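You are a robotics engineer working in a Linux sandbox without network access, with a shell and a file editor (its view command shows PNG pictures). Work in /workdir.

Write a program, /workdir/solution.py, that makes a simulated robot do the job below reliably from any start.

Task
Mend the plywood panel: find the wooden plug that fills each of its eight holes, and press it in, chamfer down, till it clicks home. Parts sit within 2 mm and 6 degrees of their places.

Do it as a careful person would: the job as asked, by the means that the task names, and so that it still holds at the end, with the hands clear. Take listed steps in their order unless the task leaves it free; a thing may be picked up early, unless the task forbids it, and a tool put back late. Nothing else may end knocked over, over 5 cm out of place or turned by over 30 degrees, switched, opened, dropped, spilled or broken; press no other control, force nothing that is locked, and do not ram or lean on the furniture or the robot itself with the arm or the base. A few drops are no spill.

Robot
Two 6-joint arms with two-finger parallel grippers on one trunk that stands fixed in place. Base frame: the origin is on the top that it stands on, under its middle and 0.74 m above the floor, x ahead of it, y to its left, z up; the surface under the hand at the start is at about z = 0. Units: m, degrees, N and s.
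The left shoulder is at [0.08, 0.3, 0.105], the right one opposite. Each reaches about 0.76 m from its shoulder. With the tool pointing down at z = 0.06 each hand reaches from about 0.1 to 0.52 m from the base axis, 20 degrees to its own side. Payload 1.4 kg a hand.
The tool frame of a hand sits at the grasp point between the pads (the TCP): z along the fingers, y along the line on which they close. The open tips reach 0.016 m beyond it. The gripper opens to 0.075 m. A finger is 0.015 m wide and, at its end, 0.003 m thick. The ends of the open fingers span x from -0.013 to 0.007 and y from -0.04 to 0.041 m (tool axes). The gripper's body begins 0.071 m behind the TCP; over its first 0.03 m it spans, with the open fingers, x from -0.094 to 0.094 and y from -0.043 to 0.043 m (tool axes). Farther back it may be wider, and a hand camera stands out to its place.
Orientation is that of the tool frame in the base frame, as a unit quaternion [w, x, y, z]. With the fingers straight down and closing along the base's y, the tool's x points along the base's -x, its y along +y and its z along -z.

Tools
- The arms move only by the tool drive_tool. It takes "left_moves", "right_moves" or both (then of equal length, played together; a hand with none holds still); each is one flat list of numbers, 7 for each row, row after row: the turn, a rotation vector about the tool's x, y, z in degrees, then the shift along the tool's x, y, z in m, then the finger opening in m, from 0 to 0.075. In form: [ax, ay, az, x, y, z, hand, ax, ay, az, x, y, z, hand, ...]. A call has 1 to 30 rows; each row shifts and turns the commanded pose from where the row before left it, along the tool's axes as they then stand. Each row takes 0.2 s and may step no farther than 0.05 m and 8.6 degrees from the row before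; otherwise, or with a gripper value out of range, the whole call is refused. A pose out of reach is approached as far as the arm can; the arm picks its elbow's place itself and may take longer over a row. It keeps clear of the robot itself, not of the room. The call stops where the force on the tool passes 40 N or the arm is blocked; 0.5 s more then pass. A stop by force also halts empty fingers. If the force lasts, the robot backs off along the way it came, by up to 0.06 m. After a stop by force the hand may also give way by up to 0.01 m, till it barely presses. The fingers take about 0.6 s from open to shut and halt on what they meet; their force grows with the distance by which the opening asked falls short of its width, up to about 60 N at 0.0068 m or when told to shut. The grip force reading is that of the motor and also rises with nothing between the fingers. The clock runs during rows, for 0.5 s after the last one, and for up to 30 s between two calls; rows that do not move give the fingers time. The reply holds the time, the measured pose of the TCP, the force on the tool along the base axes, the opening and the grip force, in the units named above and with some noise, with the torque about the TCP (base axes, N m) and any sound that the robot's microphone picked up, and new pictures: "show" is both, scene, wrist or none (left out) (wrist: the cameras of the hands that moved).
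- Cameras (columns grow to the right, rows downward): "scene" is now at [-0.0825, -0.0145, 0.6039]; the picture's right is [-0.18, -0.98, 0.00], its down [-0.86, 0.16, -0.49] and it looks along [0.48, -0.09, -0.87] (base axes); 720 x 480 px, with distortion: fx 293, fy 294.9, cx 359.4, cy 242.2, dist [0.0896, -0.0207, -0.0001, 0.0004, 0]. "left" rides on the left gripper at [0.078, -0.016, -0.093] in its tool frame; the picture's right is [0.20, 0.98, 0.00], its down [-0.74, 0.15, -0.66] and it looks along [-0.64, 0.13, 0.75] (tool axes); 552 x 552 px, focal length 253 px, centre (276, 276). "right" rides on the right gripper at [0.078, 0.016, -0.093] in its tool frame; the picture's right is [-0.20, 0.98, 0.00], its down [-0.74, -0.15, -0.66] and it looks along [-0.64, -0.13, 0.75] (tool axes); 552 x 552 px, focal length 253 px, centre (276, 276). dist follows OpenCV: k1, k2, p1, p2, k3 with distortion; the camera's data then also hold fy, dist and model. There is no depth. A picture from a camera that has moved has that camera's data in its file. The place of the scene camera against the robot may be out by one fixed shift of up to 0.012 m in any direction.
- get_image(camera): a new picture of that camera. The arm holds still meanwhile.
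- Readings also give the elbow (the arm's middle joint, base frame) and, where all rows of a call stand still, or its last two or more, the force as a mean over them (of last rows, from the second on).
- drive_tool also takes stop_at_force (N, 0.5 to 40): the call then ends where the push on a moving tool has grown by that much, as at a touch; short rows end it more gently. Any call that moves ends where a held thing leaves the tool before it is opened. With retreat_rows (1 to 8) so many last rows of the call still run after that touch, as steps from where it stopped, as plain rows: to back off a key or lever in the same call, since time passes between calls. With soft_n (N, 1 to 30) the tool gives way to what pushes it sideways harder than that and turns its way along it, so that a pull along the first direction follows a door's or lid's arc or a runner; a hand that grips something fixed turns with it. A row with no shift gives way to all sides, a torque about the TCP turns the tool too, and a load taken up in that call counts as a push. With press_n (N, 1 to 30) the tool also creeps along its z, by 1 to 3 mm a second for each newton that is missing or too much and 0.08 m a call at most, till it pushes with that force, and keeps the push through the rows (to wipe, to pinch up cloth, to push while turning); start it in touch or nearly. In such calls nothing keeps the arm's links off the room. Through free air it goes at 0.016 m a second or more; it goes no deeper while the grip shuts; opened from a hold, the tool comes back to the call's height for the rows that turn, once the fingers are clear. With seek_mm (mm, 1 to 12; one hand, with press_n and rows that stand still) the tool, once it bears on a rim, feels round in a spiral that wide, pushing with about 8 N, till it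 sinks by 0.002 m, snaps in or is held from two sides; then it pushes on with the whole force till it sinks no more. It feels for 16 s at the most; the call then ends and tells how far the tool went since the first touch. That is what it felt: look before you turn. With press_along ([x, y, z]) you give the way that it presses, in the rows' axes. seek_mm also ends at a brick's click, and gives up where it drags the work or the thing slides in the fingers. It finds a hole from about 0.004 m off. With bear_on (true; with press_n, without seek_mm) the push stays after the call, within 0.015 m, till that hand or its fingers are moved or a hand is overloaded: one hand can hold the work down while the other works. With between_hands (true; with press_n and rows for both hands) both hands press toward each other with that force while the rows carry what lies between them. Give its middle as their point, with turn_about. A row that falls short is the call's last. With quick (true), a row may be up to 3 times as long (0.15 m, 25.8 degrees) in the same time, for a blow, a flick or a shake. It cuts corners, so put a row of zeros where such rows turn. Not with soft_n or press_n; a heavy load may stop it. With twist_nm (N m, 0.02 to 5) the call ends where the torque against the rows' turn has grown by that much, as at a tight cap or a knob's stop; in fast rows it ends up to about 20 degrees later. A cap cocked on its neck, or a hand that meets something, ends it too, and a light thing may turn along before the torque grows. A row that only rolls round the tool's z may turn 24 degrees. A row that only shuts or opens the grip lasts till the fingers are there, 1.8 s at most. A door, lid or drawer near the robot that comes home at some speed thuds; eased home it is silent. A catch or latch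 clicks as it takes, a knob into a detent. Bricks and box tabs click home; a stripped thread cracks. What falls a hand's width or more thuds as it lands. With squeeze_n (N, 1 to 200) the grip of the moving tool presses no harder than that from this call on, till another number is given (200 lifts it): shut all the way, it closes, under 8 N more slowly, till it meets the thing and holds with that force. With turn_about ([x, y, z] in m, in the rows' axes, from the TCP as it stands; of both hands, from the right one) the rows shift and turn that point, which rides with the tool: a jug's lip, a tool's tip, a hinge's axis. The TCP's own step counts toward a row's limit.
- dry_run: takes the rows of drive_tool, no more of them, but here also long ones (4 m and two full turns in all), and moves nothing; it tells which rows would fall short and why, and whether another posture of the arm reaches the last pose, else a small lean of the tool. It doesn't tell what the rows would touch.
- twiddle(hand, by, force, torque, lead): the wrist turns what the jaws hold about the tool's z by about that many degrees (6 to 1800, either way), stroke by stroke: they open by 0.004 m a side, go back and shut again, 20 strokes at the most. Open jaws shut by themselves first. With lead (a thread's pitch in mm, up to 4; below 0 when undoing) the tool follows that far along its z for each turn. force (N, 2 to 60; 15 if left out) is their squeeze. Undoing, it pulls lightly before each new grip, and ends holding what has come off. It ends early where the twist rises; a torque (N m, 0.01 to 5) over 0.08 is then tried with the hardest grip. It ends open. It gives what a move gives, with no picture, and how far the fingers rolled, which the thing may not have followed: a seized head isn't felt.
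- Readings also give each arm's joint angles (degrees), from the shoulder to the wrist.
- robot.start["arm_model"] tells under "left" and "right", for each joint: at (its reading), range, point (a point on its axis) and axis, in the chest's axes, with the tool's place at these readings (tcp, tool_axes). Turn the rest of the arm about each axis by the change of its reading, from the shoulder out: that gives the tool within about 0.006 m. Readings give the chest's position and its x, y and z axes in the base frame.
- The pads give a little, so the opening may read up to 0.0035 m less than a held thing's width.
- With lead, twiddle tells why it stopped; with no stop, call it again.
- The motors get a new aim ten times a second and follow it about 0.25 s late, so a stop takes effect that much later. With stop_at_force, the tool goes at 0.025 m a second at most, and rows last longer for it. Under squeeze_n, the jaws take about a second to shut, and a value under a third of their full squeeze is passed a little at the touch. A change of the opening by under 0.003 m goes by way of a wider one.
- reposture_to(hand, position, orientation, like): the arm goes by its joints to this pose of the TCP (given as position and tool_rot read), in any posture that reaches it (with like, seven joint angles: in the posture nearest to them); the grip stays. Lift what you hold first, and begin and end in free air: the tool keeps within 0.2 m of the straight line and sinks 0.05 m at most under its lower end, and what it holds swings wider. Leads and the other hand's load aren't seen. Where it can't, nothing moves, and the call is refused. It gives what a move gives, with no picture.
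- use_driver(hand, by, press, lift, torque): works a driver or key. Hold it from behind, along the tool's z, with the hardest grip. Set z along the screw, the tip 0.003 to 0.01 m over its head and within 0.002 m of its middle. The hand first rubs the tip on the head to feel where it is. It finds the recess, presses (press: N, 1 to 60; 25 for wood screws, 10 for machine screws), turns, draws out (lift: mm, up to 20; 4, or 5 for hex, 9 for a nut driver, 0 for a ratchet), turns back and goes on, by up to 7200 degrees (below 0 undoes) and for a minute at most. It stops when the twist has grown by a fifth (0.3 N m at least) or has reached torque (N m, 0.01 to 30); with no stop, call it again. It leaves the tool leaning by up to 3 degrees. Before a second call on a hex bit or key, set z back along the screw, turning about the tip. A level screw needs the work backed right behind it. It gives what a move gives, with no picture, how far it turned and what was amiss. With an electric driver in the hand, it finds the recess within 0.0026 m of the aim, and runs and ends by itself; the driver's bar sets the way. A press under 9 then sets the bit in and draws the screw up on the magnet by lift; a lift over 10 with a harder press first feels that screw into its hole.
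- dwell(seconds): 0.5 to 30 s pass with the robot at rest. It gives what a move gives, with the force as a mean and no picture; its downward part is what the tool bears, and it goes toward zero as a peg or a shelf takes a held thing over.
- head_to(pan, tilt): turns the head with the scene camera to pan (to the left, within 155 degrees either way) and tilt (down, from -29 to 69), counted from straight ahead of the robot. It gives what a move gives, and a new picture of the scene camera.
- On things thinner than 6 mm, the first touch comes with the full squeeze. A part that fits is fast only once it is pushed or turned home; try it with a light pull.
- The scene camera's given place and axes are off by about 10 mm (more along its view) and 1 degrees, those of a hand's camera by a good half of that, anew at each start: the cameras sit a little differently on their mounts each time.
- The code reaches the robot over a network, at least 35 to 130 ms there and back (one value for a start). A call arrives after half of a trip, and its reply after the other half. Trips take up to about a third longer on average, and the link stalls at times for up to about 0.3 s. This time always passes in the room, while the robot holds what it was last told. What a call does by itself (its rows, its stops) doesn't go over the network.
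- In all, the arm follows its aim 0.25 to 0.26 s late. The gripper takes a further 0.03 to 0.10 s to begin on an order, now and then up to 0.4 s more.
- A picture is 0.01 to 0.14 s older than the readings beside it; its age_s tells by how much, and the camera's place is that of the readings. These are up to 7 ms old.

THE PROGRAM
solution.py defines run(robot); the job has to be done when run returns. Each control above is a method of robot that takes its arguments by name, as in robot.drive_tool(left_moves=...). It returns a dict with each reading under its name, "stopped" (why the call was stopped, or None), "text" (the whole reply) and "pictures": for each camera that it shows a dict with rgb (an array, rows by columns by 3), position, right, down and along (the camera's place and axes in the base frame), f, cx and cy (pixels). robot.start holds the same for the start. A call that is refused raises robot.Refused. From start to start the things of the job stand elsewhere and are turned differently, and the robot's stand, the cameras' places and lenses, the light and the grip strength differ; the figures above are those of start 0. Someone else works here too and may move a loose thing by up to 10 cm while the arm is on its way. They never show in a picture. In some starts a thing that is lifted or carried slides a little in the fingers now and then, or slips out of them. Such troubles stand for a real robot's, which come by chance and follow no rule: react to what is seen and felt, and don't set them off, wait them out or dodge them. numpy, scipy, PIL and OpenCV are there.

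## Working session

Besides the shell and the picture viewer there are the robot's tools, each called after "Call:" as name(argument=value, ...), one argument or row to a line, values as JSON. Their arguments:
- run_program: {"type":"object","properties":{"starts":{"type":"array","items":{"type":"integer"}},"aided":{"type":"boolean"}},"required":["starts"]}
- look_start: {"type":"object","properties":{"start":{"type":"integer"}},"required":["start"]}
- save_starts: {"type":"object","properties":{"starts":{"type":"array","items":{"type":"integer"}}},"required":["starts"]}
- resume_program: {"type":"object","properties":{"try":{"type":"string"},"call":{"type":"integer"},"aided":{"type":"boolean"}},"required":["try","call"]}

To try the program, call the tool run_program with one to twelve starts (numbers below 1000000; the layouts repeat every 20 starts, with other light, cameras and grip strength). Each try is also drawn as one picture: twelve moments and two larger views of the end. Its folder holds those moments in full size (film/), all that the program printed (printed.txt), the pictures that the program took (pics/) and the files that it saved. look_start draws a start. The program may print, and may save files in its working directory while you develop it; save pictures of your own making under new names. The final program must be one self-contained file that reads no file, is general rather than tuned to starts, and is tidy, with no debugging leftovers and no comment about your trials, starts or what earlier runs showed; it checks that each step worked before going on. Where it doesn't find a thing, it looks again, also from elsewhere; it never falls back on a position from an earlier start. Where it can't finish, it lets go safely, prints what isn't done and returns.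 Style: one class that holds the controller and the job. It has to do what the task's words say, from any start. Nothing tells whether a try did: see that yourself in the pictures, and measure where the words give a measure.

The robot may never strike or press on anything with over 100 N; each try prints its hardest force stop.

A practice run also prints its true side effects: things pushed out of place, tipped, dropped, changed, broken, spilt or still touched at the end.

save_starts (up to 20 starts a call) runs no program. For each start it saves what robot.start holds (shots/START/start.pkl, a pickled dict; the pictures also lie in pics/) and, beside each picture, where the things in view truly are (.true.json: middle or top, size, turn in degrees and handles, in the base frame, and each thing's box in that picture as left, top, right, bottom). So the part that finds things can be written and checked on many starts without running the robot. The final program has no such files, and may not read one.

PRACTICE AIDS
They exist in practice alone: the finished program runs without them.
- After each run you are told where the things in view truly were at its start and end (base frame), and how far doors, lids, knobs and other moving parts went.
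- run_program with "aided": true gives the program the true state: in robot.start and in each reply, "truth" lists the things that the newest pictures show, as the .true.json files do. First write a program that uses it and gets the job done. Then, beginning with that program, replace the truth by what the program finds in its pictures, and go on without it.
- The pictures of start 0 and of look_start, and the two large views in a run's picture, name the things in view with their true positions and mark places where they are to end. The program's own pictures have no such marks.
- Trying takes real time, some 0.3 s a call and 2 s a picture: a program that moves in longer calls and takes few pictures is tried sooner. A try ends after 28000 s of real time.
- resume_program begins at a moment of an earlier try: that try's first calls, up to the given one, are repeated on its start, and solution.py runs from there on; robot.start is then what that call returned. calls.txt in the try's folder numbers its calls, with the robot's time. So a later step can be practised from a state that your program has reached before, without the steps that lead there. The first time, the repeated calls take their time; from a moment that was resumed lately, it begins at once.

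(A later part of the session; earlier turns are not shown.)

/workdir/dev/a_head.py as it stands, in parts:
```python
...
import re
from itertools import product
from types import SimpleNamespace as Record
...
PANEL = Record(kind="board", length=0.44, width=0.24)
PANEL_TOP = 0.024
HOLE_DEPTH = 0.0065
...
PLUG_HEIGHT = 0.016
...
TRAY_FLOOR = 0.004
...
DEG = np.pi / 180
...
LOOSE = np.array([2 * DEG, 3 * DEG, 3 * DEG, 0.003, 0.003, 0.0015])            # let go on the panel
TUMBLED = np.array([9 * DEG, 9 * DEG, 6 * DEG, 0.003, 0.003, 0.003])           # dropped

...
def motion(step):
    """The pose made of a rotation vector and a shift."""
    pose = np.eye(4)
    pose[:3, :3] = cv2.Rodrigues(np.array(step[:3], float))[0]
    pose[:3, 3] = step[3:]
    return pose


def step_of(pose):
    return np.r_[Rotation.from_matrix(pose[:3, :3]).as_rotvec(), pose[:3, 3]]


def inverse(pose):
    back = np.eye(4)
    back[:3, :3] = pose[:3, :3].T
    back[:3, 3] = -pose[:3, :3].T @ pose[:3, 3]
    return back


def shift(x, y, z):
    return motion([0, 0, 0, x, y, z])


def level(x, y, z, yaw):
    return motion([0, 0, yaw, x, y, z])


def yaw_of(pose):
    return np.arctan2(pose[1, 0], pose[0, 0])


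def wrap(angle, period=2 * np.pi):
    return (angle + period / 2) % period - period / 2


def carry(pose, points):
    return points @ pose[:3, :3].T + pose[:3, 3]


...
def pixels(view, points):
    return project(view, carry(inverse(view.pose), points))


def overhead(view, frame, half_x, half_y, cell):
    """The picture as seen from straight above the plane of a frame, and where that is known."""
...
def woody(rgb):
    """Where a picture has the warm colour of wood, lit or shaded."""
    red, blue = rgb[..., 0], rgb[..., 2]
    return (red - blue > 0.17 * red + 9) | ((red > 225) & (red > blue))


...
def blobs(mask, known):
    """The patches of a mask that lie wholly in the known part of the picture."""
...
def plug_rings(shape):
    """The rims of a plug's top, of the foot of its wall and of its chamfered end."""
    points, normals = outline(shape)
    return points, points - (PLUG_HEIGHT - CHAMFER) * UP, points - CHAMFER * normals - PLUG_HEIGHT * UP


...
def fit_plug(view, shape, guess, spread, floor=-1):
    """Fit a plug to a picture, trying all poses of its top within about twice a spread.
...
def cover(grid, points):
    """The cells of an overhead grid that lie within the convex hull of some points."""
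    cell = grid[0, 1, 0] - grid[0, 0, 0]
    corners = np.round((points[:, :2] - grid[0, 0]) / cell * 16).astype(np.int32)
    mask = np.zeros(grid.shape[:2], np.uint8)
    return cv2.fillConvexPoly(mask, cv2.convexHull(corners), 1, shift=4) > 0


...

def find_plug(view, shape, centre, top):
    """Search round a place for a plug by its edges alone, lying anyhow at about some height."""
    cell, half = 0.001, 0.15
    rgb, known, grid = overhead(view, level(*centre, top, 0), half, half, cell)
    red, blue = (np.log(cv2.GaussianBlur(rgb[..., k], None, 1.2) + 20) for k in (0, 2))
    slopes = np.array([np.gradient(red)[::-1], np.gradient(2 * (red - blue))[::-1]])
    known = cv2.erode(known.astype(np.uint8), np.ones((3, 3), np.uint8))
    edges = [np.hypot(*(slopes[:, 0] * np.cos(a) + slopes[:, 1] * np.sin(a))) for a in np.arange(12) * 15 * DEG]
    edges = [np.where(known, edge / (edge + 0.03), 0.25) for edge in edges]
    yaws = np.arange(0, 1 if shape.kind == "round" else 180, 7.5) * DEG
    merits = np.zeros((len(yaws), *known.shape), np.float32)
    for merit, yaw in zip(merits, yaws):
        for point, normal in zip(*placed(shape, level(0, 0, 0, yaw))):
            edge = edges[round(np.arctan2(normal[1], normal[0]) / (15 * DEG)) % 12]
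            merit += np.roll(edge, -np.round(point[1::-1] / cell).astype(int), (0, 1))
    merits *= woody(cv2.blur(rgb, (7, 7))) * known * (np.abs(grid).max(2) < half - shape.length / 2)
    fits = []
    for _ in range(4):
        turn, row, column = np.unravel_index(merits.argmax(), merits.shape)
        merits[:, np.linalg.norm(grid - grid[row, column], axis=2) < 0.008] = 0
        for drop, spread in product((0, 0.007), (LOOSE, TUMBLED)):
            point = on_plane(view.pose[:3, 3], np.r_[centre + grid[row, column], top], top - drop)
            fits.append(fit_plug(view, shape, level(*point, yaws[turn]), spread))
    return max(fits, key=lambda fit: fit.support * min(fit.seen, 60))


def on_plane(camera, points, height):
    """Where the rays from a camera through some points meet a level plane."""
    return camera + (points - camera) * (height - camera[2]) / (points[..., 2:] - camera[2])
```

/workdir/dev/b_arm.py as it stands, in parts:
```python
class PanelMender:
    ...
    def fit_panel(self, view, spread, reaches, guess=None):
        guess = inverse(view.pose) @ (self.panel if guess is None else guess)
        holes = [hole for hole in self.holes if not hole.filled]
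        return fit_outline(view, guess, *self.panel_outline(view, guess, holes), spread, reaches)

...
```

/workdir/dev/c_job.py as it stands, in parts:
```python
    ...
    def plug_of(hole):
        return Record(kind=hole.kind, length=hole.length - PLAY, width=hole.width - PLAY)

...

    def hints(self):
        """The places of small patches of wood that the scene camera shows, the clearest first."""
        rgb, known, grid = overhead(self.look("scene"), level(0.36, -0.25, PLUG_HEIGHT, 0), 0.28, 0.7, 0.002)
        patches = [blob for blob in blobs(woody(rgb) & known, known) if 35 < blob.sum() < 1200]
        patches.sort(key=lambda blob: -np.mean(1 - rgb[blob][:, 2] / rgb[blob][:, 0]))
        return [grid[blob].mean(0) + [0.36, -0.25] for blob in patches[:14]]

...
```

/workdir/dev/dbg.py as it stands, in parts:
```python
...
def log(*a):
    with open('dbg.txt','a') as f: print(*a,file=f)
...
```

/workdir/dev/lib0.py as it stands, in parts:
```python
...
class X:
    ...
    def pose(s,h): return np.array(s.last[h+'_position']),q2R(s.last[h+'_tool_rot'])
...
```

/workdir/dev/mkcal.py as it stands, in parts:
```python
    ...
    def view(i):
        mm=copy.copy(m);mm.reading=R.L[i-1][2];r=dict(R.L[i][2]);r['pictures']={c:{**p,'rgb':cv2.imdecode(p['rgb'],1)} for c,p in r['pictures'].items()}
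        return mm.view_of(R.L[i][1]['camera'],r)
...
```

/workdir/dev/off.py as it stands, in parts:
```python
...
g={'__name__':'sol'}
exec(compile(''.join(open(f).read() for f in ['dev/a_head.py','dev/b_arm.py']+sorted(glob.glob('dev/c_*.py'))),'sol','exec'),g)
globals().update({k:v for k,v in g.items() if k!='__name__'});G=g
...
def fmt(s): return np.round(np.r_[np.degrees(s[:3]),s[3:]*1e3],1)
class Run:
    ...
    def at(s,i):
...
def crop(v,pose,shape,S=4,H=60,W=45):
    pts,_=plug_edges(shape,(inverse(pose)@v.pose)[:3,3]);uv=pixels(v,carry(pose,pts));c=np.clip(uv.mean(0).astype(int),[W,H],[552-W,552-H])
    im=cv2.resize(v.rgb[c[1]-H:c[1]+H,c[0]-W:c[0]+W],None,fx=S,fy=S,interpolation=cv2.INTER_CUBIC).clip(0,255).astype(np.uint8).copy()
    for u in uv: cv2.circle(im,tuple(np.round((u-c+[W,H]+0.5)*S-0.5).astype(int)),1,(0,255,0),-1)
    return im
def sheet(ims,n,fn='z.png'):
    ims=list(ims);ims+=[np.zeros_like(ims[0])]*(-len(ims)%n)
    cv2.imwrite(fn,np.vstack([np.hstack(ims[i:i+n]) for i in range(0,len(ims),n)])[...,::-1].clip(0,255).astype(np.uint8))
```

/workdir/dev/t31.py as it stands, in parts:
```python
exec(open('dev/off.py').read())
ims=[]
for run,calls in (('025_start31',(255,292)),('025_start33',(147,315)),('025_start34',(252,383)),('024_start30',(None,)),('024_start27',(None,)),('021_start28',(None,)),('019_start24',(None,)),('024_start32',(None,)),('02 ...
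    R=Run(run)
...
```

View /workdir/z.png

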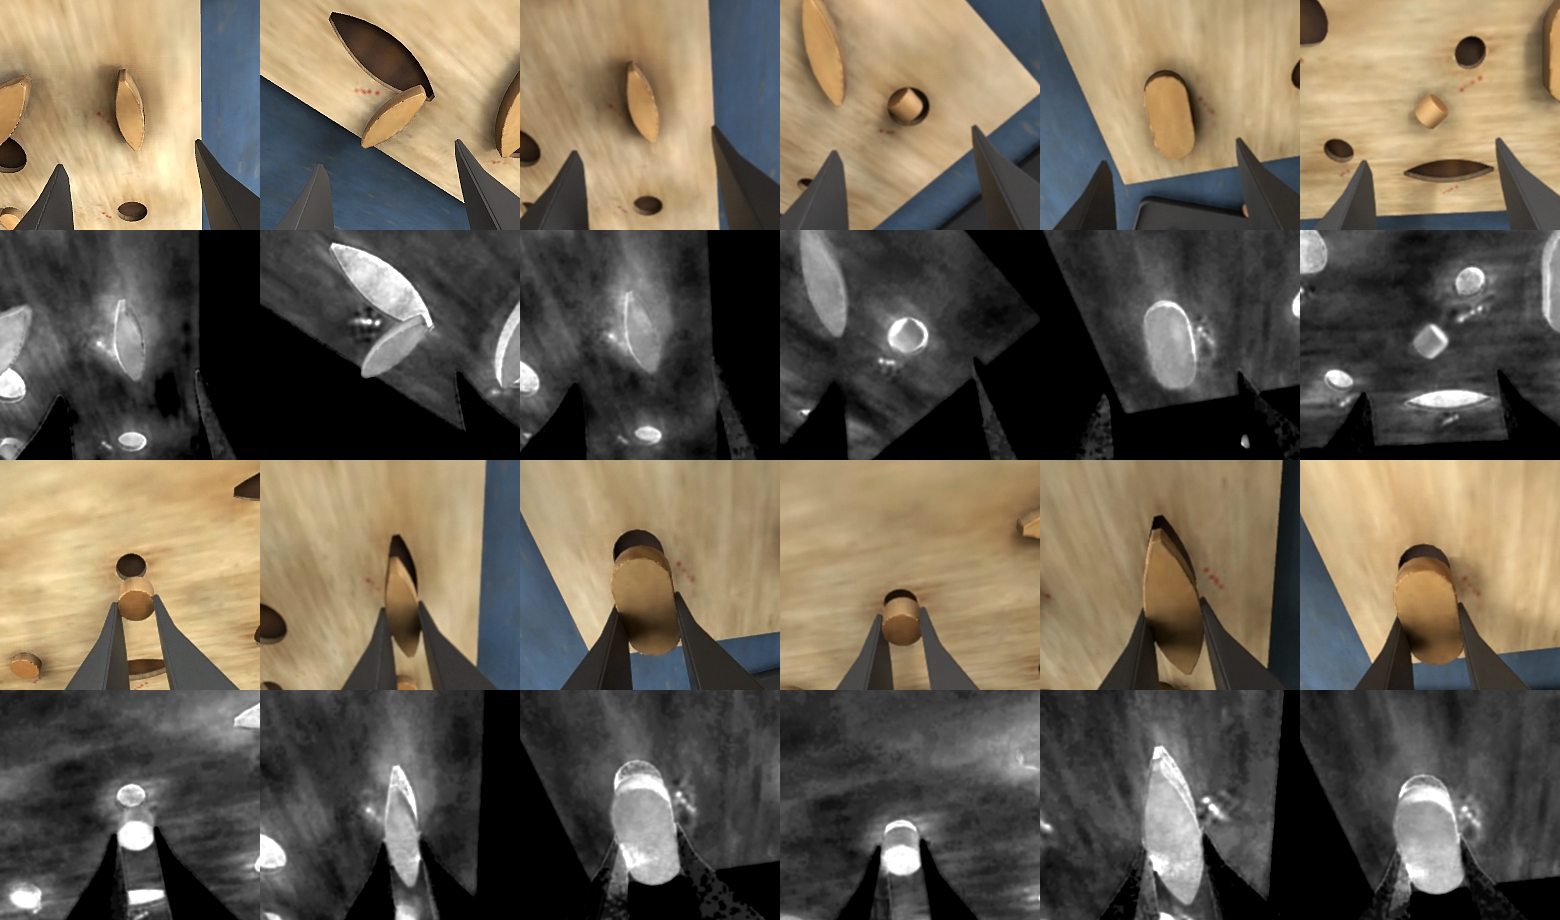

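```bash
cd /workdir; cat > dev/t32.py <<'E'
exec(open('dev/off.py').read())
import ast
ims=[];DATA=[]
for run in ('025_start31','025_start33','025_start34'):
    R=Run(run)
    for line in open(f'runs/{run}/dbg.txt'):
        if 'DATA' not in line: continue
        w=line.split(None,5);c=int(w[0]);m,v=R.at(c);tr=ast.literal_eval(w[5])
        hole=[h for h in m.holes if h.kind==w[3] and round(h.length*1e3)==int(w[4])][0]
        DATA.append((run,c,w[2],m.holes.index(hole) if 0 else [h is hole for h in m.holes].index(True),tr))
        if w[2]!='seat' or tr[1]>50: continue
        seat=m.panel@hole.pose@shift(0,0,PLUG_HEIGHT-HOLE_DEPTH)
        hole.filled=True
        fit=m.fit_panel(v,np.array([0.2*DEG,0.2*DEG,0.3*DEG,0.001,0.001,0.001]),(4,3,2))
        seat2=v.pose@fit.pose@hole.pose@shift(0,0,PLUG_HEIGHT-HOLE_DEPTH)
        sh=m.plug_of(hole);fl=seat2[2,3]-PLUG_HEIGHT+HOLE_DEPTH+0.001
        a=fit_plug(v,sh,seat2@shift(0,0,.001),np.array([.5*DEG,.5*DEG,.5*DEG,.0005,.0005,.0012]),fl)
        b=fit_plug(v,sh,seat2@shift(0,0,.002),np.array([5*DEG,5*DEG,1*DEG,.002,.002,.002]),fl)
        print(run[-2:],c,w[3],w[4],tr[0][2],tr[1],'| lvl %.2f'%a.support,fmt(step_of(inverse(seat2)@a.pose))[3:],'| free %.2f'%b.support,fmt(step_of(inverse(seat2)@b.pose)),'pan',fmt(step_of(inverse(seat)@seat2))[3:])
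        ims.append(crop(v,a.pose,sh,S=2,H=80,W=50))
pickle.dump(DATA,open('dev/data025.pkl','wb'))
sheet(ims,7)
E
python dev/t32.py
```

```text
31 75 round 31 0.028 14 | lvl 0.91 [-0.5 -0.4  1.8] | free 0.95 [ -0.1 -11.9   0.   -3.1   0.5   0.4] pan [ 1.1  0.3 -0. ]
31 118 boat 83 0.027 0 | lvl 0.92 [ 0.3 -0.2 -0.2] | free 0.98 [ 5.6  0.1 -0.7 -0.  -0.3  0.7] pan [ 0.1 -0.3  0.2]
31 161 round 26 0.026 0 | lvl 0.98 [ 0.1 -0.5 -0.2] | free 1.00 [-0.5  2.   0.  -0.1 -0.7  0.5] pan [-1.2  0.2  0.8]
31 203 oval 46 0.025 1 | lvl 1.00 [ 0.2 -0.4 -1.2] | free 0.98 [-1.3 -2.   0.5  1.  -0.6  0.3] pan [1.3 0.  0.3]
31 255 boat 59 0.029 9 | lvl 0.90 [ 0.5  0.5 -2. ] | free 1.00 [-0.9 -8.1 -0.2 -0.1  0.4 -0.3] pan [ 0.1 -0.2 -0.3]
31 343 oval 62 0.026 1 | lvl 0.89 [ 0.5 -0.5 -0.8] | free 0.88 [-0.7  0.7 -0.6  0.7 -0.7 -0.8] pan [-0.8  0.1  0.4]
31 395 round 21 0.026 0 | lvl 0.99 [-0.1 -0.3 -0.1] | free 0.99 [-0.9  0.4 -0.  -0.  -0.6  0.4] pan [-0.  -0.4 -0.2]
33 69 round 25 0.029 25 | lvl 0.74 [-0.8  1.1  2.2] | free 0.71 [ 2.6 -5.3  0.  -3.2  4.2  5.3] pan [-1.3 -0.1  0.7]
33 147 boat 58 0.029 10 | lvl 0.71 [ 0.2 -0.9 -0.6] | free 0.94 [ 2.3 -9.3  0.7  1.5 -1.5  2.5] pan [ 0.2 -0.5 -0.5]
33 216 oval 62 0.029 13 | lvl 0.53 [1.1 1.3 2.1] | free 0.89 [6.2 4.6 1.8 0.8 3.4 4. ] pan [-0.8  0.1  0. ]
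33 608 boat 82 0.029 5 | lvl 0.94 [ 0.3 -1.1 -1. ] | free 0.95 [ 1.8  4.3 -0.4 -0.1 -0.9  1.2] pan [ 1.1 -0.6 -0.2]
33 681 oval 46 0.027 2 | lvl 0.93 [-0.1 -0.8  0.2] | free 0.95 [ 1.4 -1.1 -0.5  0.2 -1.   0.9] pan [ 0.8 -0.1  0.1]
34 74 round 25 0.029 23 | lvl 0.70 [-0.2 -0.4 -0.8] | free 0.98 [10.1 -9.2  0.  -2.3 -2.8  2.1] pan [-0.4 -0.8  0.9]
34 141 boat 58 0.026 0 | lvl 0.95 [ 0.3  0.  -0.6] | free 0.98 [ 0.1 -1.3 -0.3  0.7 -0.1  0.3] pan [ 0.  -0.2 -0.6]
34 184 round 30 0.026 0 | lvl 0.98 [-0.2 -0.4 -0.4] | free 1.00 [ 1.5 -0.1  0.  -0.2 -0.3 -0.8] pan [ 1.  -0.   0.2]
34 252 oval 62 0.029 8 | lvl 0.77 [-0.1 -0.3  4.2] | free 0.91 [ 0.3 -6.  -0.5  0.7 -0.6  2.3] pan [-1.2  0.3  0.3]
34 316 oval 46 0.025 2 | lvl 1.00 [ 0.  -0.6 -1.1] | free 1.00 [ 0.3 -2.8 -0.1  0.7 -0.8  0.7] pan [1.3 0.2 0.1]
34 368 round 20 0.029 33 | lvl 0.42 [-1.  -0.2  0.4] | free 0.96 [  7.4 -22.1  -0.   -4.9  -1.4  -0. ] pan [-0.1 -0.7 -0.1]
34 435 round 40 0.03 15 | lvl 0.70 [0.9 0.1 0.4] | free 0.91 [-2.2 -9.3 -0.   0.3  0.7 -0.3] pan [-1.  -0.4  0.4]
34 480 boat 82 0.026 2 | lvl 0.89 [-0.  -0.6 -1.4] | free 0.94 [ 4.6  4.8 -0.3  0.  -0.6  0.4] pan [-0.8 -0.5 -0.1]
```

View /workdir/z.png

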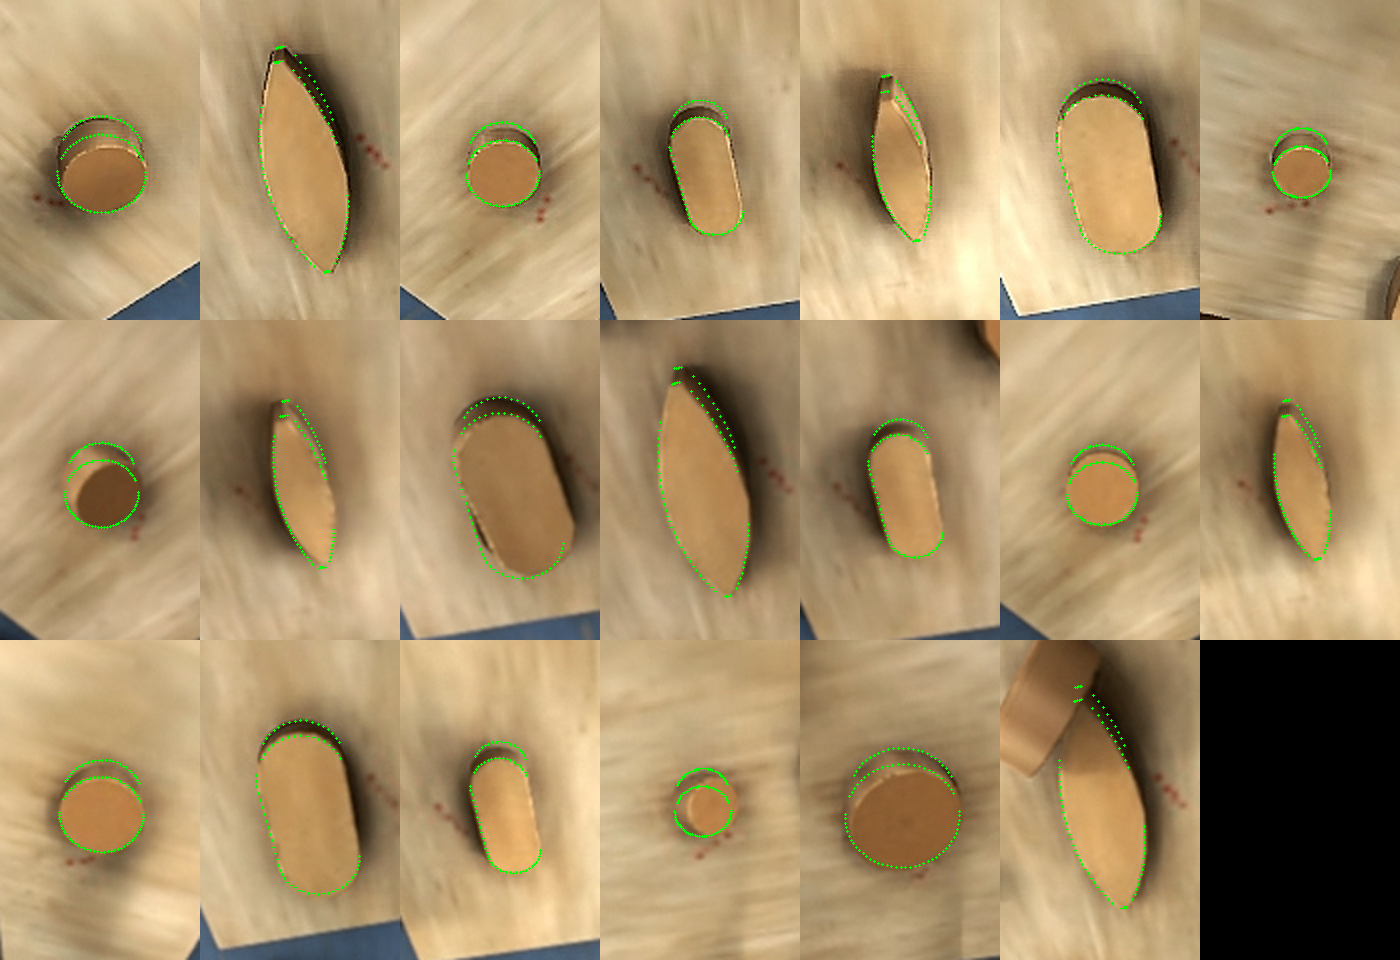

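```bash
cd /workdir; cat > dev/t33.py <<'E'
exec(open('dev/off.py').read())
D=pickle.load(open('dev/data025.pkl','rb'));Rs={}
ims=[];T=[]
for run,c,tag,hi,tr in D:
    if tag=='seat': continue
    R=Rs.setdefault(run,None) or Run(run);Rs[run]=R
    m,v=R.at(c);p=[t for t in R.L[0][2]['truth'] if 'panel' in t['name']][0]
    X=m.panel@inverse(level(*p['centre'][:2],PANEL_TOP,yaw_of(m.panel)+wrap(p['yaw']*DEG-yaw_of(m.panel),np.pi)))
    cen=carry(X,np.array(tr[0]));T.append((run,c,tag,hi,cen,tr[1],tr[2]*DEG+yaw_of(X)))
    if tag=='near':
        u=np.clip(pixels(v,cen[None])[0].astype(int),65,552-65)
        im=cv2.resize(v.rgb[u[1]-65:u[1]+65,u[0]-65:u[0]+65],None,fx=2,fy=2,interpolation=cv2.INTER_CUBIC).copy()
        cv2.putText(im,f'{run[-2:]}/{c} t{tr[1]}',(3,14),0,0.5,(255,255,255));ims.append(im)
pickle.dump(T,open('dev/data025b.pkl','wb'))
sheet(ims,6)
E
python dev/t33.py
```

```text
(no output)
```

View /workdir/z.png

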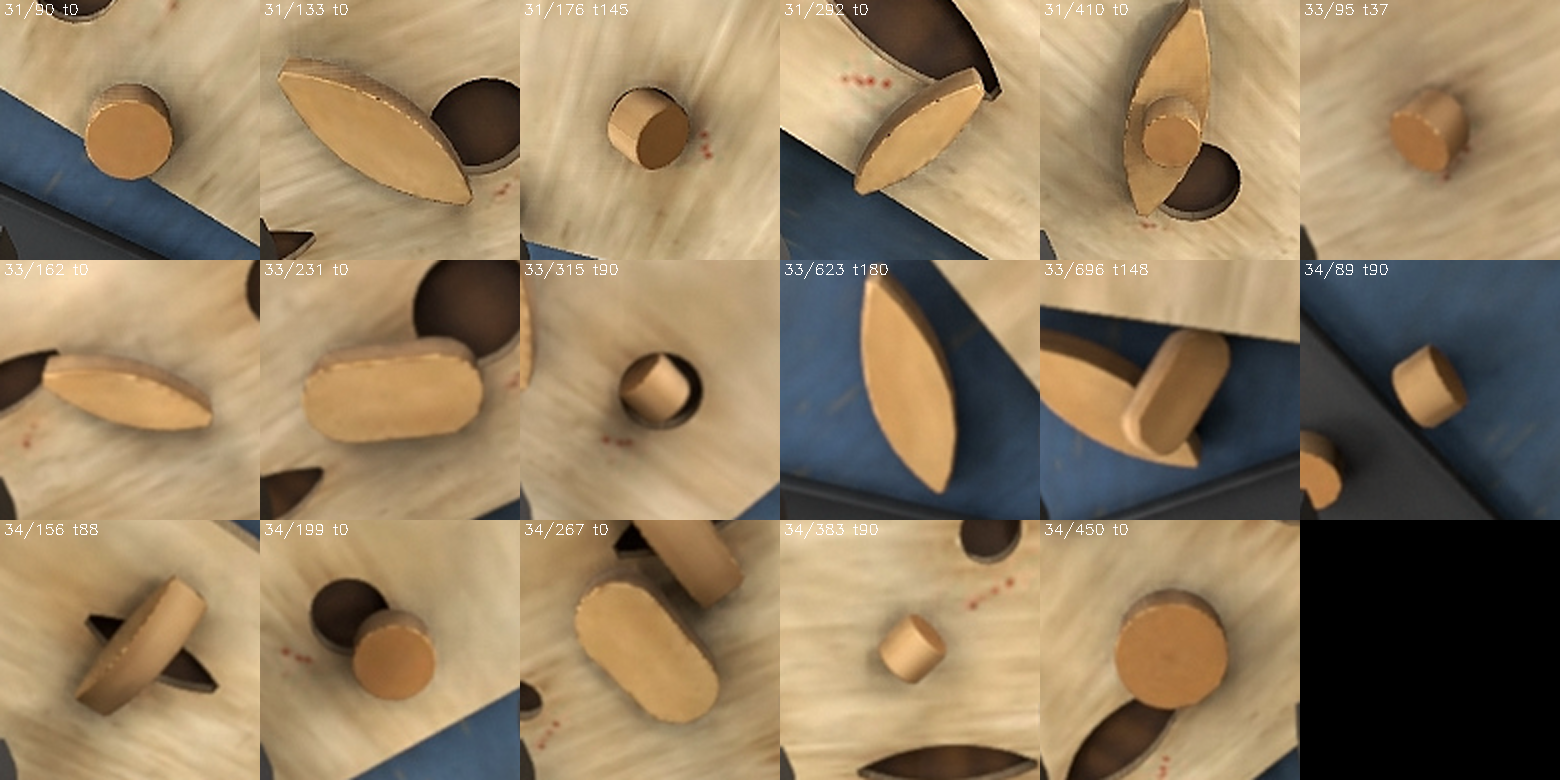

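```bash
cd /workdir; python - <<'E'
import re
s=open('dev/a_head.py').read()
a=s.index('def find_plug(');b=s.index('def on_plane(')
new='''def plug_coloured(rgb, known):
    """Where a picture is redder than the panel, and lighter than a hole."""
    red, green = (cv2.GaussianBlur(rgb[..., k], None, 1.0) + 5 for k in (0, 1))
    hue, wood = np.log(red / green), woody(rgb) & known
    if not wood.any():
        return wood
    mask = wood & (hue > min(np.median(hue[wood]), 0.16) + 0.05) & (red > 0.42 * np.percentile(red[wood], 80))
    return cv2.morphologyEx(mask.astype(np.uint8), cv2.MORPH_OPEN, np.ones((7, 7), np.uint8)) > 0


def silhouette(view, grid, shape, pose):
    """The cells of an overhead grid that a plug hides."""
    return cover(grid, on_plane(view.pose[:3, 3], carry(pose, np.concatenate(plug_rings(shape))), grid[0, 0, 2]))


def match_stray(view, blob, grid, floor, shape):
    """Fit a plug that may lie anyhow on a floor to a patch seen from above."""
    def overlap(pose):
        hidden = silhouette(view, grid, shape, pose)
        return (hidden & blob).sum() / max((hidden | blob).sum(), 1)

    guesses, rings = [], np.concatenate(plug_rings(shape))
    for tip, yaw in product((0, 30, 60, 90), np.arange(0, 360, 15)):
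        pose = level(0, 0, 0, yaw * DEG) @ motion([tip * DEG, 0, 0, 0, 0, 0]) @ shift(0, 0, PLUG_HEIGHT / 2)
        if tip or yaw < (15 if shape.kind == "round" else 180):
            height = floor - carry(pose, rings)[:, 2].min() - (0.003 if 0 < tip < 90 else 0)
            pose = shift(*on_plane(view.pose[:3, 3], grid[blob].mean(0), height)) @ pose
            guesses.append((tip, -overlap(pose), pose))
    guesses.sort(key=lambda guess: guess[:2])
    fits = [fit_plug(view, shape, pose, TUMBLED) for _, group in groupby(guesses, lambda guess: guess[0])
            for _, _, pose in list(group)[:4]]
    for fit in fits:
        fit.overlap = overlap(fit.pose)
        fit.merit = fit.support + 0.5 * fit.overlap + 0.08 * (fit.pose[2, 2] > 0.97)
    return max(fits, key=lambda fit: fit.merit)


'''
s=s[:a]+new+s[b:]
s=s.replace('from itertools import product','from itertools import groupby, product')
s=s.replace('TUMBLED = np.array([9 * DEG, 9 * DEG, 6 * DEG, 0.003, 0.003, 0.003])','TUMBLED = np.array([7 * DEG, 7 * DEG, 6 * DEG, 0.003, 0.003, 0.002])')
open('dev/a_head.py','w').write(s)
s=open('dev/c_job.py').read()
a=s.index('    def hints(self):')
new='''    def spot_stray(self, view, hole):
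        """Look near its last place for a plug that may lie on the panel, askew or on its side."""
        rgb, known, grid = overhead(view, level(*hole.last, PANEL_TOP, 0), 0.16, 0.16, 0.001)
        grid = np.dstack([grid + hole.last, np.full(known.shape, PANEL_TOP)])
        mask, shape = plug_coloured(rgb, known), self.plug_of(hole)
        for other in self.holes:
            if other is not hole and other.plug is not None:
                mask &= ~silhouette(view, grid, other, other.plug)
        fits = []
        for blob in blobs(mask, np.ones_like(known)):
            if 0.3 * shape.length * PLUG_HEIGHT < blob.sum() * 1e-6 < 3 * shape.length * (shape.width + 0.01):
                x, y, _ = np.abs(carry(inverse(self.panel), grid[blob].mean(0)))
                floor = PANEL_TOP if x < PANEL.length / 2 and y < PANEL.width / 2 else TRAY_FLOOR / 2
                fits.append(match_stray(view, blob, grid, floor, shape))
        return sorted(fits, key=lambda fit: -fit.merit)

'''
s=s[:a]+new+s[a:]
open('dev/c_job.py','w').write(s)
E
cat > dev/t34.py <<'E'
exec(open('dev/off.py').read())
import time
T=pickle.load(open('dev/data025b.pkl','rb'));Rs={};ims=[]
for run,c,tag,hi,cen,tilt,yaw in T:
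    R=Rs.setdefault(run,None) or Run(run);Rs[run]=R
    m,v=R.at(c);hole=m.holes[hi];hole.last=cen[:2]+[0.01,-0.01];t0=time.time()
    for h in m.holes:
        if h.filled: h.plug=m.panel@h.pose@shift(0,0,PLUG_HEIGHT-HOLE_DEPTH)
    F=m.spot_stray(v,hole);out=[]
    for f in F[:2]:
        e=carry(f.pose,np.array([0,0,-.008]))-cen
        out.append('s%.2f o%.2f m%.2f tilt%3.0f err %s'%(f.support,f.overlap,f.merit,np.degrees(np.arccos(f.pose[2,2])),np.round(e*1e3).astype(int)))
    print(run[-2:],c,tag,hole.kind[0],round(hole.length*1e3),'t',tilt,'|',' | '.join(out))
    if F: ims.append(crop(v,F[0].pose,m.plug_of(hole),S=2,H=55,W=45))
sheet(ims,9)
E
time python dev/t34.py
```

```text
Traceback (most recent call last):
  File "/workdir/dev/t34.py", line 9, in <module>
    F=m.spot_stray(v,hole);out=[]
  File "sol", line 932, in spot_stray
  File "sol", line 436, in silhouette
  File "sol", line 400, in cover
ValueError: operands could not be broadcast together with shapes (216,2) (3,) 

real	0m1.463s
user	0m1.547s
sys	0m0.189s
```

View /workdir/z.png

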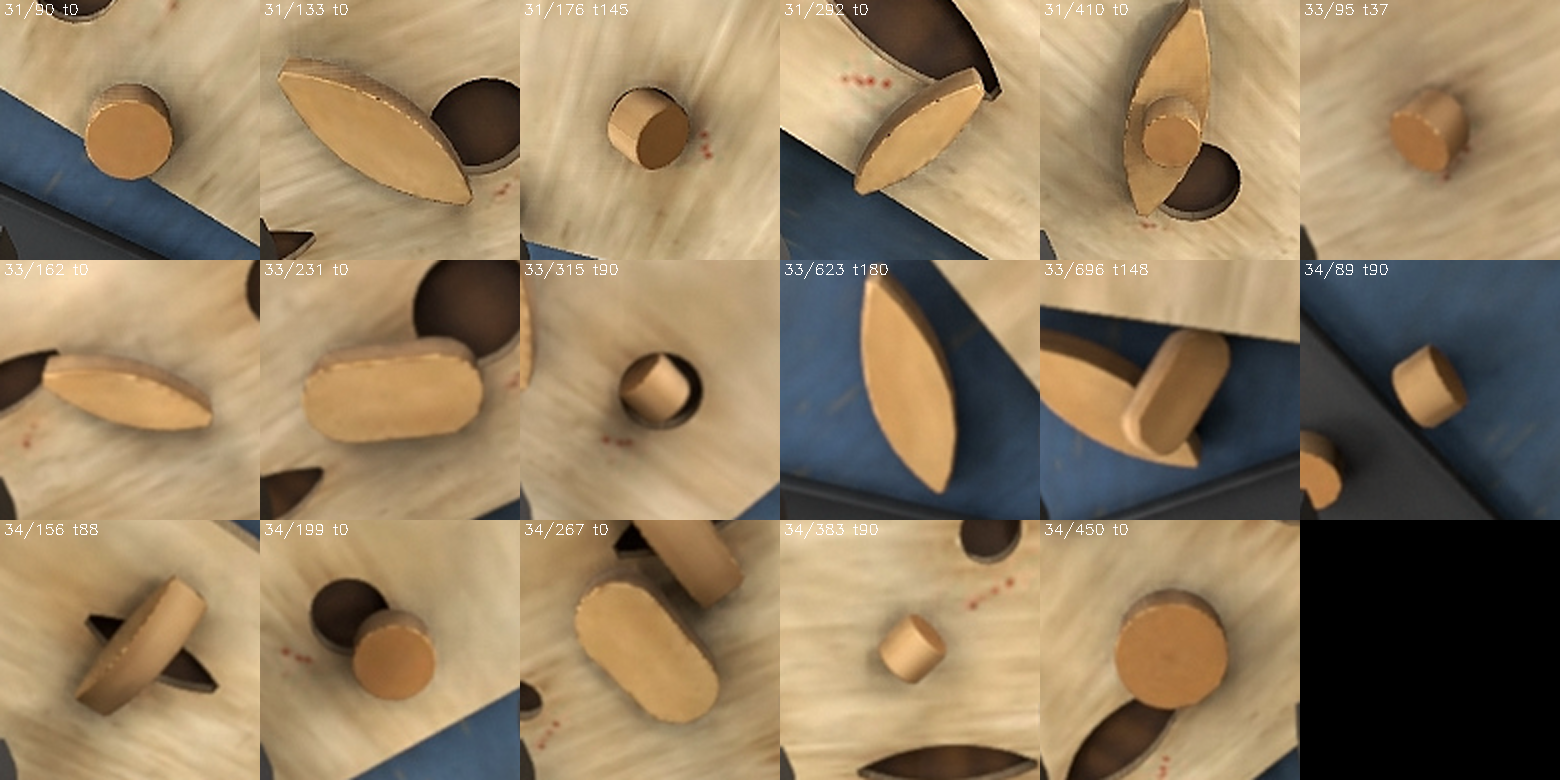

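```bash
cd /workdir; sed -i 's/corners = np.round((points\[:, :2\] - grid\[0, 0\]) \/ cell \* 16)/corners = np.round((points[:, :2] - grid[0, 0, :2]) \/ cell * 16)/' dev/a_head.py; time python dev/t34.py
```

```text
31 88 drop r 31 t 0 | s0.93 o0.92 m1.47 tilt 10 err [ 1 -1 -1] | s0.43 o0.20 m0.53 tilt 63 err [62 34  5]
31 90 near r 31 t 0 | s1.00 o0.89 m1.52 tilt  3 err [-1 -1 -1] | s0.73 o0.37 m0.91 tilt 50 err [60 40  5]
31 131 drop b 83 t 0 | s0.96 o0.93 m1.51 tilt  2 err [ 1 -4 -2]
31 133 near b 83 t 0 | s0.95 o0.93 m1.50 tilt  3 err [ 1 -3 -2] | s0.22 o0.24 m0.34 tilt 96 err [-96  -7   3]
31 174 drop r 26 t 145 | s0.74 o0.63 m1.14 tilt  6 err [-2  1  0] | s0.69 o0.79 m1.09 tilt 47 err [-57 -54   6]
31 176 near r 26 t 145 | s0.78 o0.62 m1.17 tilt 11 err [-1  1 -1] | s0.69 o0.85 m1.12 tilt 44 err [-60 -57   4]
31 290 drop b 59 t 0 | s0.85 o0.61 m1.24 tilt  7 err [-2  0 -1] | s0.74 o0.66 m1.07 tilt 87 err [ -54 -118   -1]
31 292 near b 59 t 0 | s0.99 o0.92 m1.53 tilt  3 err [ 0  2 -3] | s0.75 o0.73 m1.20 tilt 13 err [-64  67   7]
31 408 drop r 21 t 0 | s0.70 o0.35 m0.87 tilt 50 err [ 77 -74 -14] | s0.67 o0.18 m0.76 tilt 34 err [ 47 -57 -20]
31 410 near r 21 t 0 | s0.67 o0.39 m0.87 tilt 78 err [ 69 -70  -4] | s0.50 o0.10 m0.55 tilt 81 err [-86  -3  -8]
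33 93 drop r 25 t 37 | s0.81 o0.73 m1.18 tilt 37 err [-1  1  2] | s0.85 o0.33 m1.01 tilt 72 err [-22  95   2]
33 95 near r 25 t 37 | s0.87 o0.66 m1.19 tilt 37 err [ 0  0 -2] | s0.59 o0.33 m0.75 tilt 75 err [-17  94  -1]
33 160 drop b 58 t 0 | s0.91 o0.90 m1.44 tilt  6 err [ 0 -1 -2]
33 162 near b 58 t 0 | s0.93 o0.89 m1.45 tilt 10 err [ 0 -1 -2] | s0.68 o0.61 m0.99 tilt 66 err [   4 -136    0]
33 229 drop o 62 t 0 | s0.83 o0.74 m1.28 tilt  5 err [ 3 -1 -4] | s0.64 o0.78 m1.03 tilt 73 err [-94  67   2]
33 231 near o 62 t 0 | s0.91 o0.81 m1.39 tilt  5 err [ 2  0 -4] | s0.48 o0.32 m0.64 tilt 18 err [-85 -69   1]
33 313 drop r 20 t 90 | s0.92 o0.74 m1.30 tilt 36 err [-2 -3  6] | s0.89 o0.21 m1.00 tilt 71 err [-12 -93   7]
33 315 near r 20 t 90 | s0.82 o0.71 m1.18 tilt 86 err [-2 -1  2] | s0.79 o0.30 m0.94 tilt 68 err [ -18 -127    7]
33 621 drop b 82 t 180 | s0.85 o0.85 m1.35 tilt 12 err [ 2 -2 -2]
33 623 near b 82 t 180 | s0.91 o0.83 m1.41 tilt 12 err [ 0  1 -1] | s0.39 o0.15 m0.46 tilt 74 err [71 83 26]
33 694 drop o 46 t 148 | s0.48 o0.25 m0.60 tilt 52 err [60 75 13] | s0.31 o0.41 m0.60 tilt  8 err [-11  -9  -9]
33 696 near o 46 t 148 | s0.52 o0.48 m0.76 tilt 33 err [-24 -13  -9] | s0.31 o0.22 m0.50 tilt 14 err [58 84 16]
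34 87 drop r 25 t 90 | s0.82 o0.86 m1.25 tilt 94 err [ 0 -1 -2] | s0.57 o0.40 m0.76 tilt 34 err [-105  -89   -3]
34 89 near r 25 t 90 | s0.96 o0.69 m1.30 tilt 90 err [-2  3  3] | s0.33 o0.52 m0.67 tilt 13 err [-111 -101    0]
34 154 drop b 58 t 88 | s0.82 o0.52 m1.08 tilt 71 err [ 0  2 -3]
34 156 near b 58 t 88 | s0.86 o0.60 m1.16 tilt 87 err [-3  0  7] | s0.43 o0.23 m0.54 tilt 50 err [137 -41  -1]
34 197 drop r 30 t 0 | s0.91 o0.89 m1.44 tilt  1 err [ 0  1 -1] | s0.65 o0.67 m0.99 tilt 98 err [  15 -128   12]
34 199 near r 30 t 0 | s0.90 o0.89 m1.43 tilt  3 err [0 0 1] | s0.61 o0.42 m0.82 tilt 42 err [108   6   5]
34 265 drop o 62 t 0 | s0.40 o0.45 m0.71 tilt  8 err [-10   5   4]
34 267 near o 62 t 0 | s0.38 o0.39 m0.65 tilt  7 err [-22   4   2]
34 381 drop r 20 t 90 | s0.85 o0.86 m1.28 tilt 60 err [ 2  0 -5] | s0.61 o0.71 m0.96 tilt 40 err [ 57 -89  -1]
34 383 near r 20 t 90 | s0.84 o0.91 m1.30 tilt 90 err [-1  1  1] | s0.64 o0.64 m0.96 tilt 38 err [ 57 -86  -4]
34 448 drop r 40 t 0 | s0.95 o0.87 m1.46 tilt  1 err [ 0  1 -2] | s0.69 o0.38 m0.88 tilt 77 err [-38 -66   8]
34 450 near r 40 t 0 | s0.99 o0.90 m1.52 tilt  2 err [-1  1 -1] | s0.67 o0.42 m0.88 tilt 49 err [-36 -63   3]
real	2m47.887s
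user	4m48.179s
sys	0m13.429s
```

```bash
cd /workdir; cat > dev/t35.py <<'E'
exec(open('dev/off.py').read())
T=pickle.load(open('dev/data025b.pkl','rb'));Rs={};ims=[]
for run,c,tag,hi,cen,tilt,yaw in T:
    if (run[-2:],c) not in (('34',89),('34',383),('31',176),('34',156),('33',315),('33',623),('34',87),('31',90)): continue
    R=Rs.setdefault(run,None) or Run(run);Rs[run]=R
    m,v=R.at(c);u=pixels(v,cen[None])[0].astype(int);H=32
    ims.append(cv2.resize(v.rgb[u[1]-H:u[1]+H,u[0]-H:u[0]+H],None,fx=5,fy=5,interpolation=cv2.INTER_CUBIC))
sheet(ims,4)
E
python dev/t35.py
```

```text
(no output)
```

View /workdir/z.png

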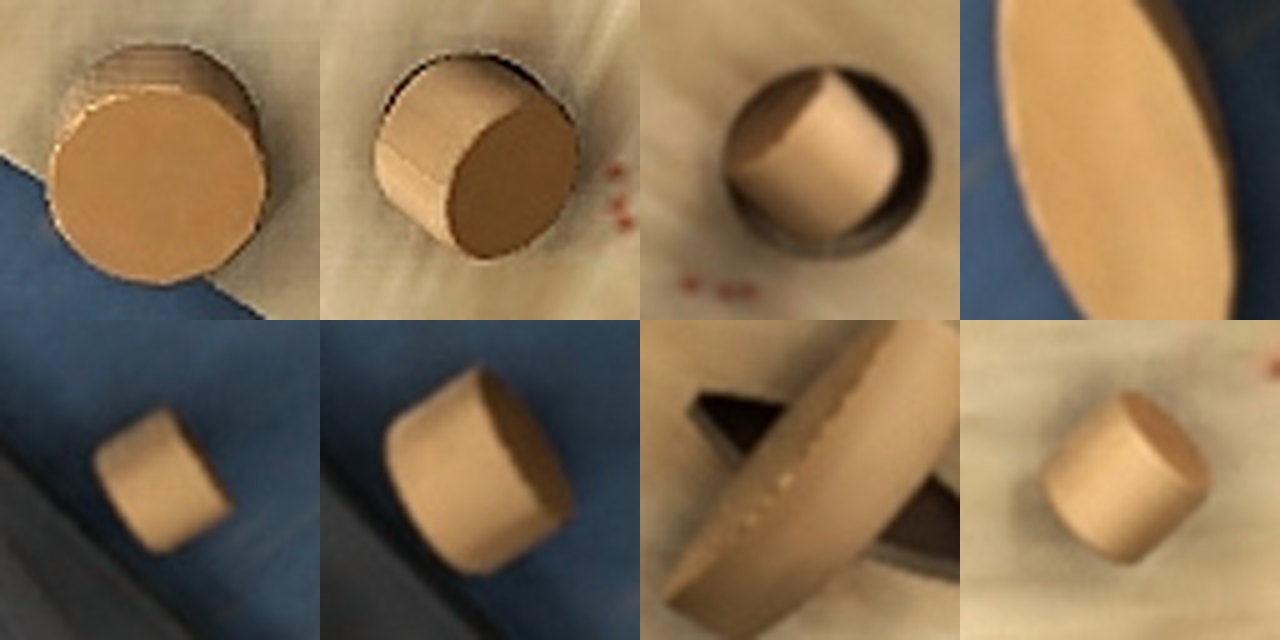

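```bash
cd /workdir
cat runs/02[145]*/dbg.txt | grep -E " grip " | awk '{print $NF}' | sort -n | awk '{a[NR]=$1} END{print NR; for(i=1;i<=14;i++) printf a[i]" "; print "median",a[int(NR/2)]}'; cat runs/02[145]*/dbg.txt | grep -B1 " slid " | cut -c1-110 | head -30; grep -A12 "left the tool" runs/024_start30/dbg.txt | cut -c1-200 | head -8
```

```text
233
0.0 0.0 0.0 0.0 0.33 0.43 0.44 0.56 0.57 0.58 0.61 0.61 0.62 0.65 median 0.96
82 158s grip [-0.   0.   0.3 -0.1  0.4 -0.6] 0.87
82 158s    slid [ 0.  -1.1  0.1  0.6  0.3 -2.1] 0.96
--
96 183s grip [-0.   0.  -0.  -0.9 -0.4  0.7] 0.79
96 183s    slid [-0.   1.4  0.  -2.3 -0.6  3.3] 0.98
--
427 792s grip [ 0.  -0.   0.4  0.9 -0.   1.3] 0.75
427 792s    slid [ 0.  -1.3  2.1  0.5  0.4  1.9] 0.78
--
429 798s grip [ 0.  -0.  -2.1  1.1 -1.   0.8] 0.71
429 798s    slid [ 0.  -0.9  0.4  0.   0.1  3.5] 0.93
--
551 1022s grip [ 0.  -0.   2.5 -4.6  0.1 -0.2] 0.83
551 1022s    slid [-0.  -3.2 -1.7 -5.7 -0.6  2.1] 0.96
--
59 134s grip [-0.  -0.   0.  -0.2 -0.3  1.1] 0.84
59 134s    slid [-0.  -0.3  0.  -1.1 -0.   2.4] 0.9
--
142 264s grip [ 0.   0.  -0.6 -1.1 -0.3 -0.9] 0.82
142 264s    slid [ 0.  -0.4  0.2 -0.   0.1 -3.2] 0.92
--
549 927s grip [-0.  -0.   0.   0.2 -0.5 -1.1] 0.8
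549 927s    slid [-0.   0.6 -0.   2.6  0.1 -4.8] 0.98
--
93 161s grip [0.  0.  0.  3.  0.1 0.4] 0.73
93 161s    slid [ 0.   2.1 -0.   1.3  0.1  4.4] 1.0
--
250 414s grip [0.  0.  0.  2.6 0.4 0.6] 0.68
250 414s    slid [0.  1.6 0.  1.1 0.7 3.9] 1.0
--
839       >> stopped in row 11 (right hand): the held thing left the tool; the commanded pose is now the measured one  
839 1342s TROUBLE a plug slipped out of the fingers
839 1342s ===== round hole of 40 by 40 mm 5
841 1345s blob [0.307 0.049] [[40, 0.11, 0.98, 20.9], [46, 0.87, 0.39, 20.0]]
841 1345s blob [0.217 0.041] [[20, 0.01, 0.75, 16.0]]
841 1345s plan right True 2.0876 [0.308  0.0495 0.0209] 32.0548
846 1351s down [ 0.   0.1  0.2 -0.2 -0.2  1.1]
847 1353s shut 0.0 0.0402
```

```bash
cd /workdir; grep -hE " grip | slid |DATA seat" runs/025*/dbg.txt | awk '/DATA/{d=$0;next} /slid/{print; next} {if($NF<0.8) print $0, "   <- after:", substr(d,1,22)}' | cut -c1-130 | head -30
```

```text
84 174s grip [-0.   0.  -0.   3.2 -1.  -3.7] 0.77    <- after: 75 DATA seat round 31 
84 174s    slid [-0.  10.5 -0.   1.8 -0.5  0.1] 1.0
264 436s grip [-0.  -0.  -2.6 -4.   0.7 -0. ] 0.61    <- after: 255 DATA seat boat 59 
264 436s    slid [-0.  -3.3 -2.3 -3.   0.3 -2.5] 0.78
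156 274s grip [ 0.  -0.  -1.8 -5.7  1.1  2.4] 0.71    <- after: 147 DATA seat boat 58 
156 274s    slid [-0.   7.8  0.7  1.5 -0.5 -0.7] 1.0
617 905s grip [ 0.  -0.  -1.8 -3.3  1.  -0.2] 0.65    <- after: 608 DATA seat boat 82 
617 905s    slid [ 0.   7.3 -0.2  0.7 -0.1  0.6] 0.85
83 175s grip [-0.   0.  -0.  -0.9 -0.  -2.1] 0.58    <- after: 74 DATA seat round 25 
83 175s    slid [  0.  -21.4  -0.   -5.9   0.1   0.1] 0.96
261 455s grip [-0.   0.   1.   2.5 -1.4 -1.6] 0.62    <- after: 252 DATA seat oval 62 
261 455s    slid [ 0.  -8.  -0.5 -2.7 -0.2 -0.8] 0.96
377 622s grip [-0.  -0.  -0.   0.3 -1.9 -4.4] 0.57    <- after: 368 DATA seat round 20
377 622s    slid [ -0.  -18.2  -0.   -4.4  -0.3  -1.7] 0.81
444 718s grip [-0.   0.  -0.   1.1 -0.4 -1.5] 0.61    <- after: 435 DATA seat round 40
444 718s    slid [-0.   4.4  0.1  4.  -0.9 -6.5] 0.66
```

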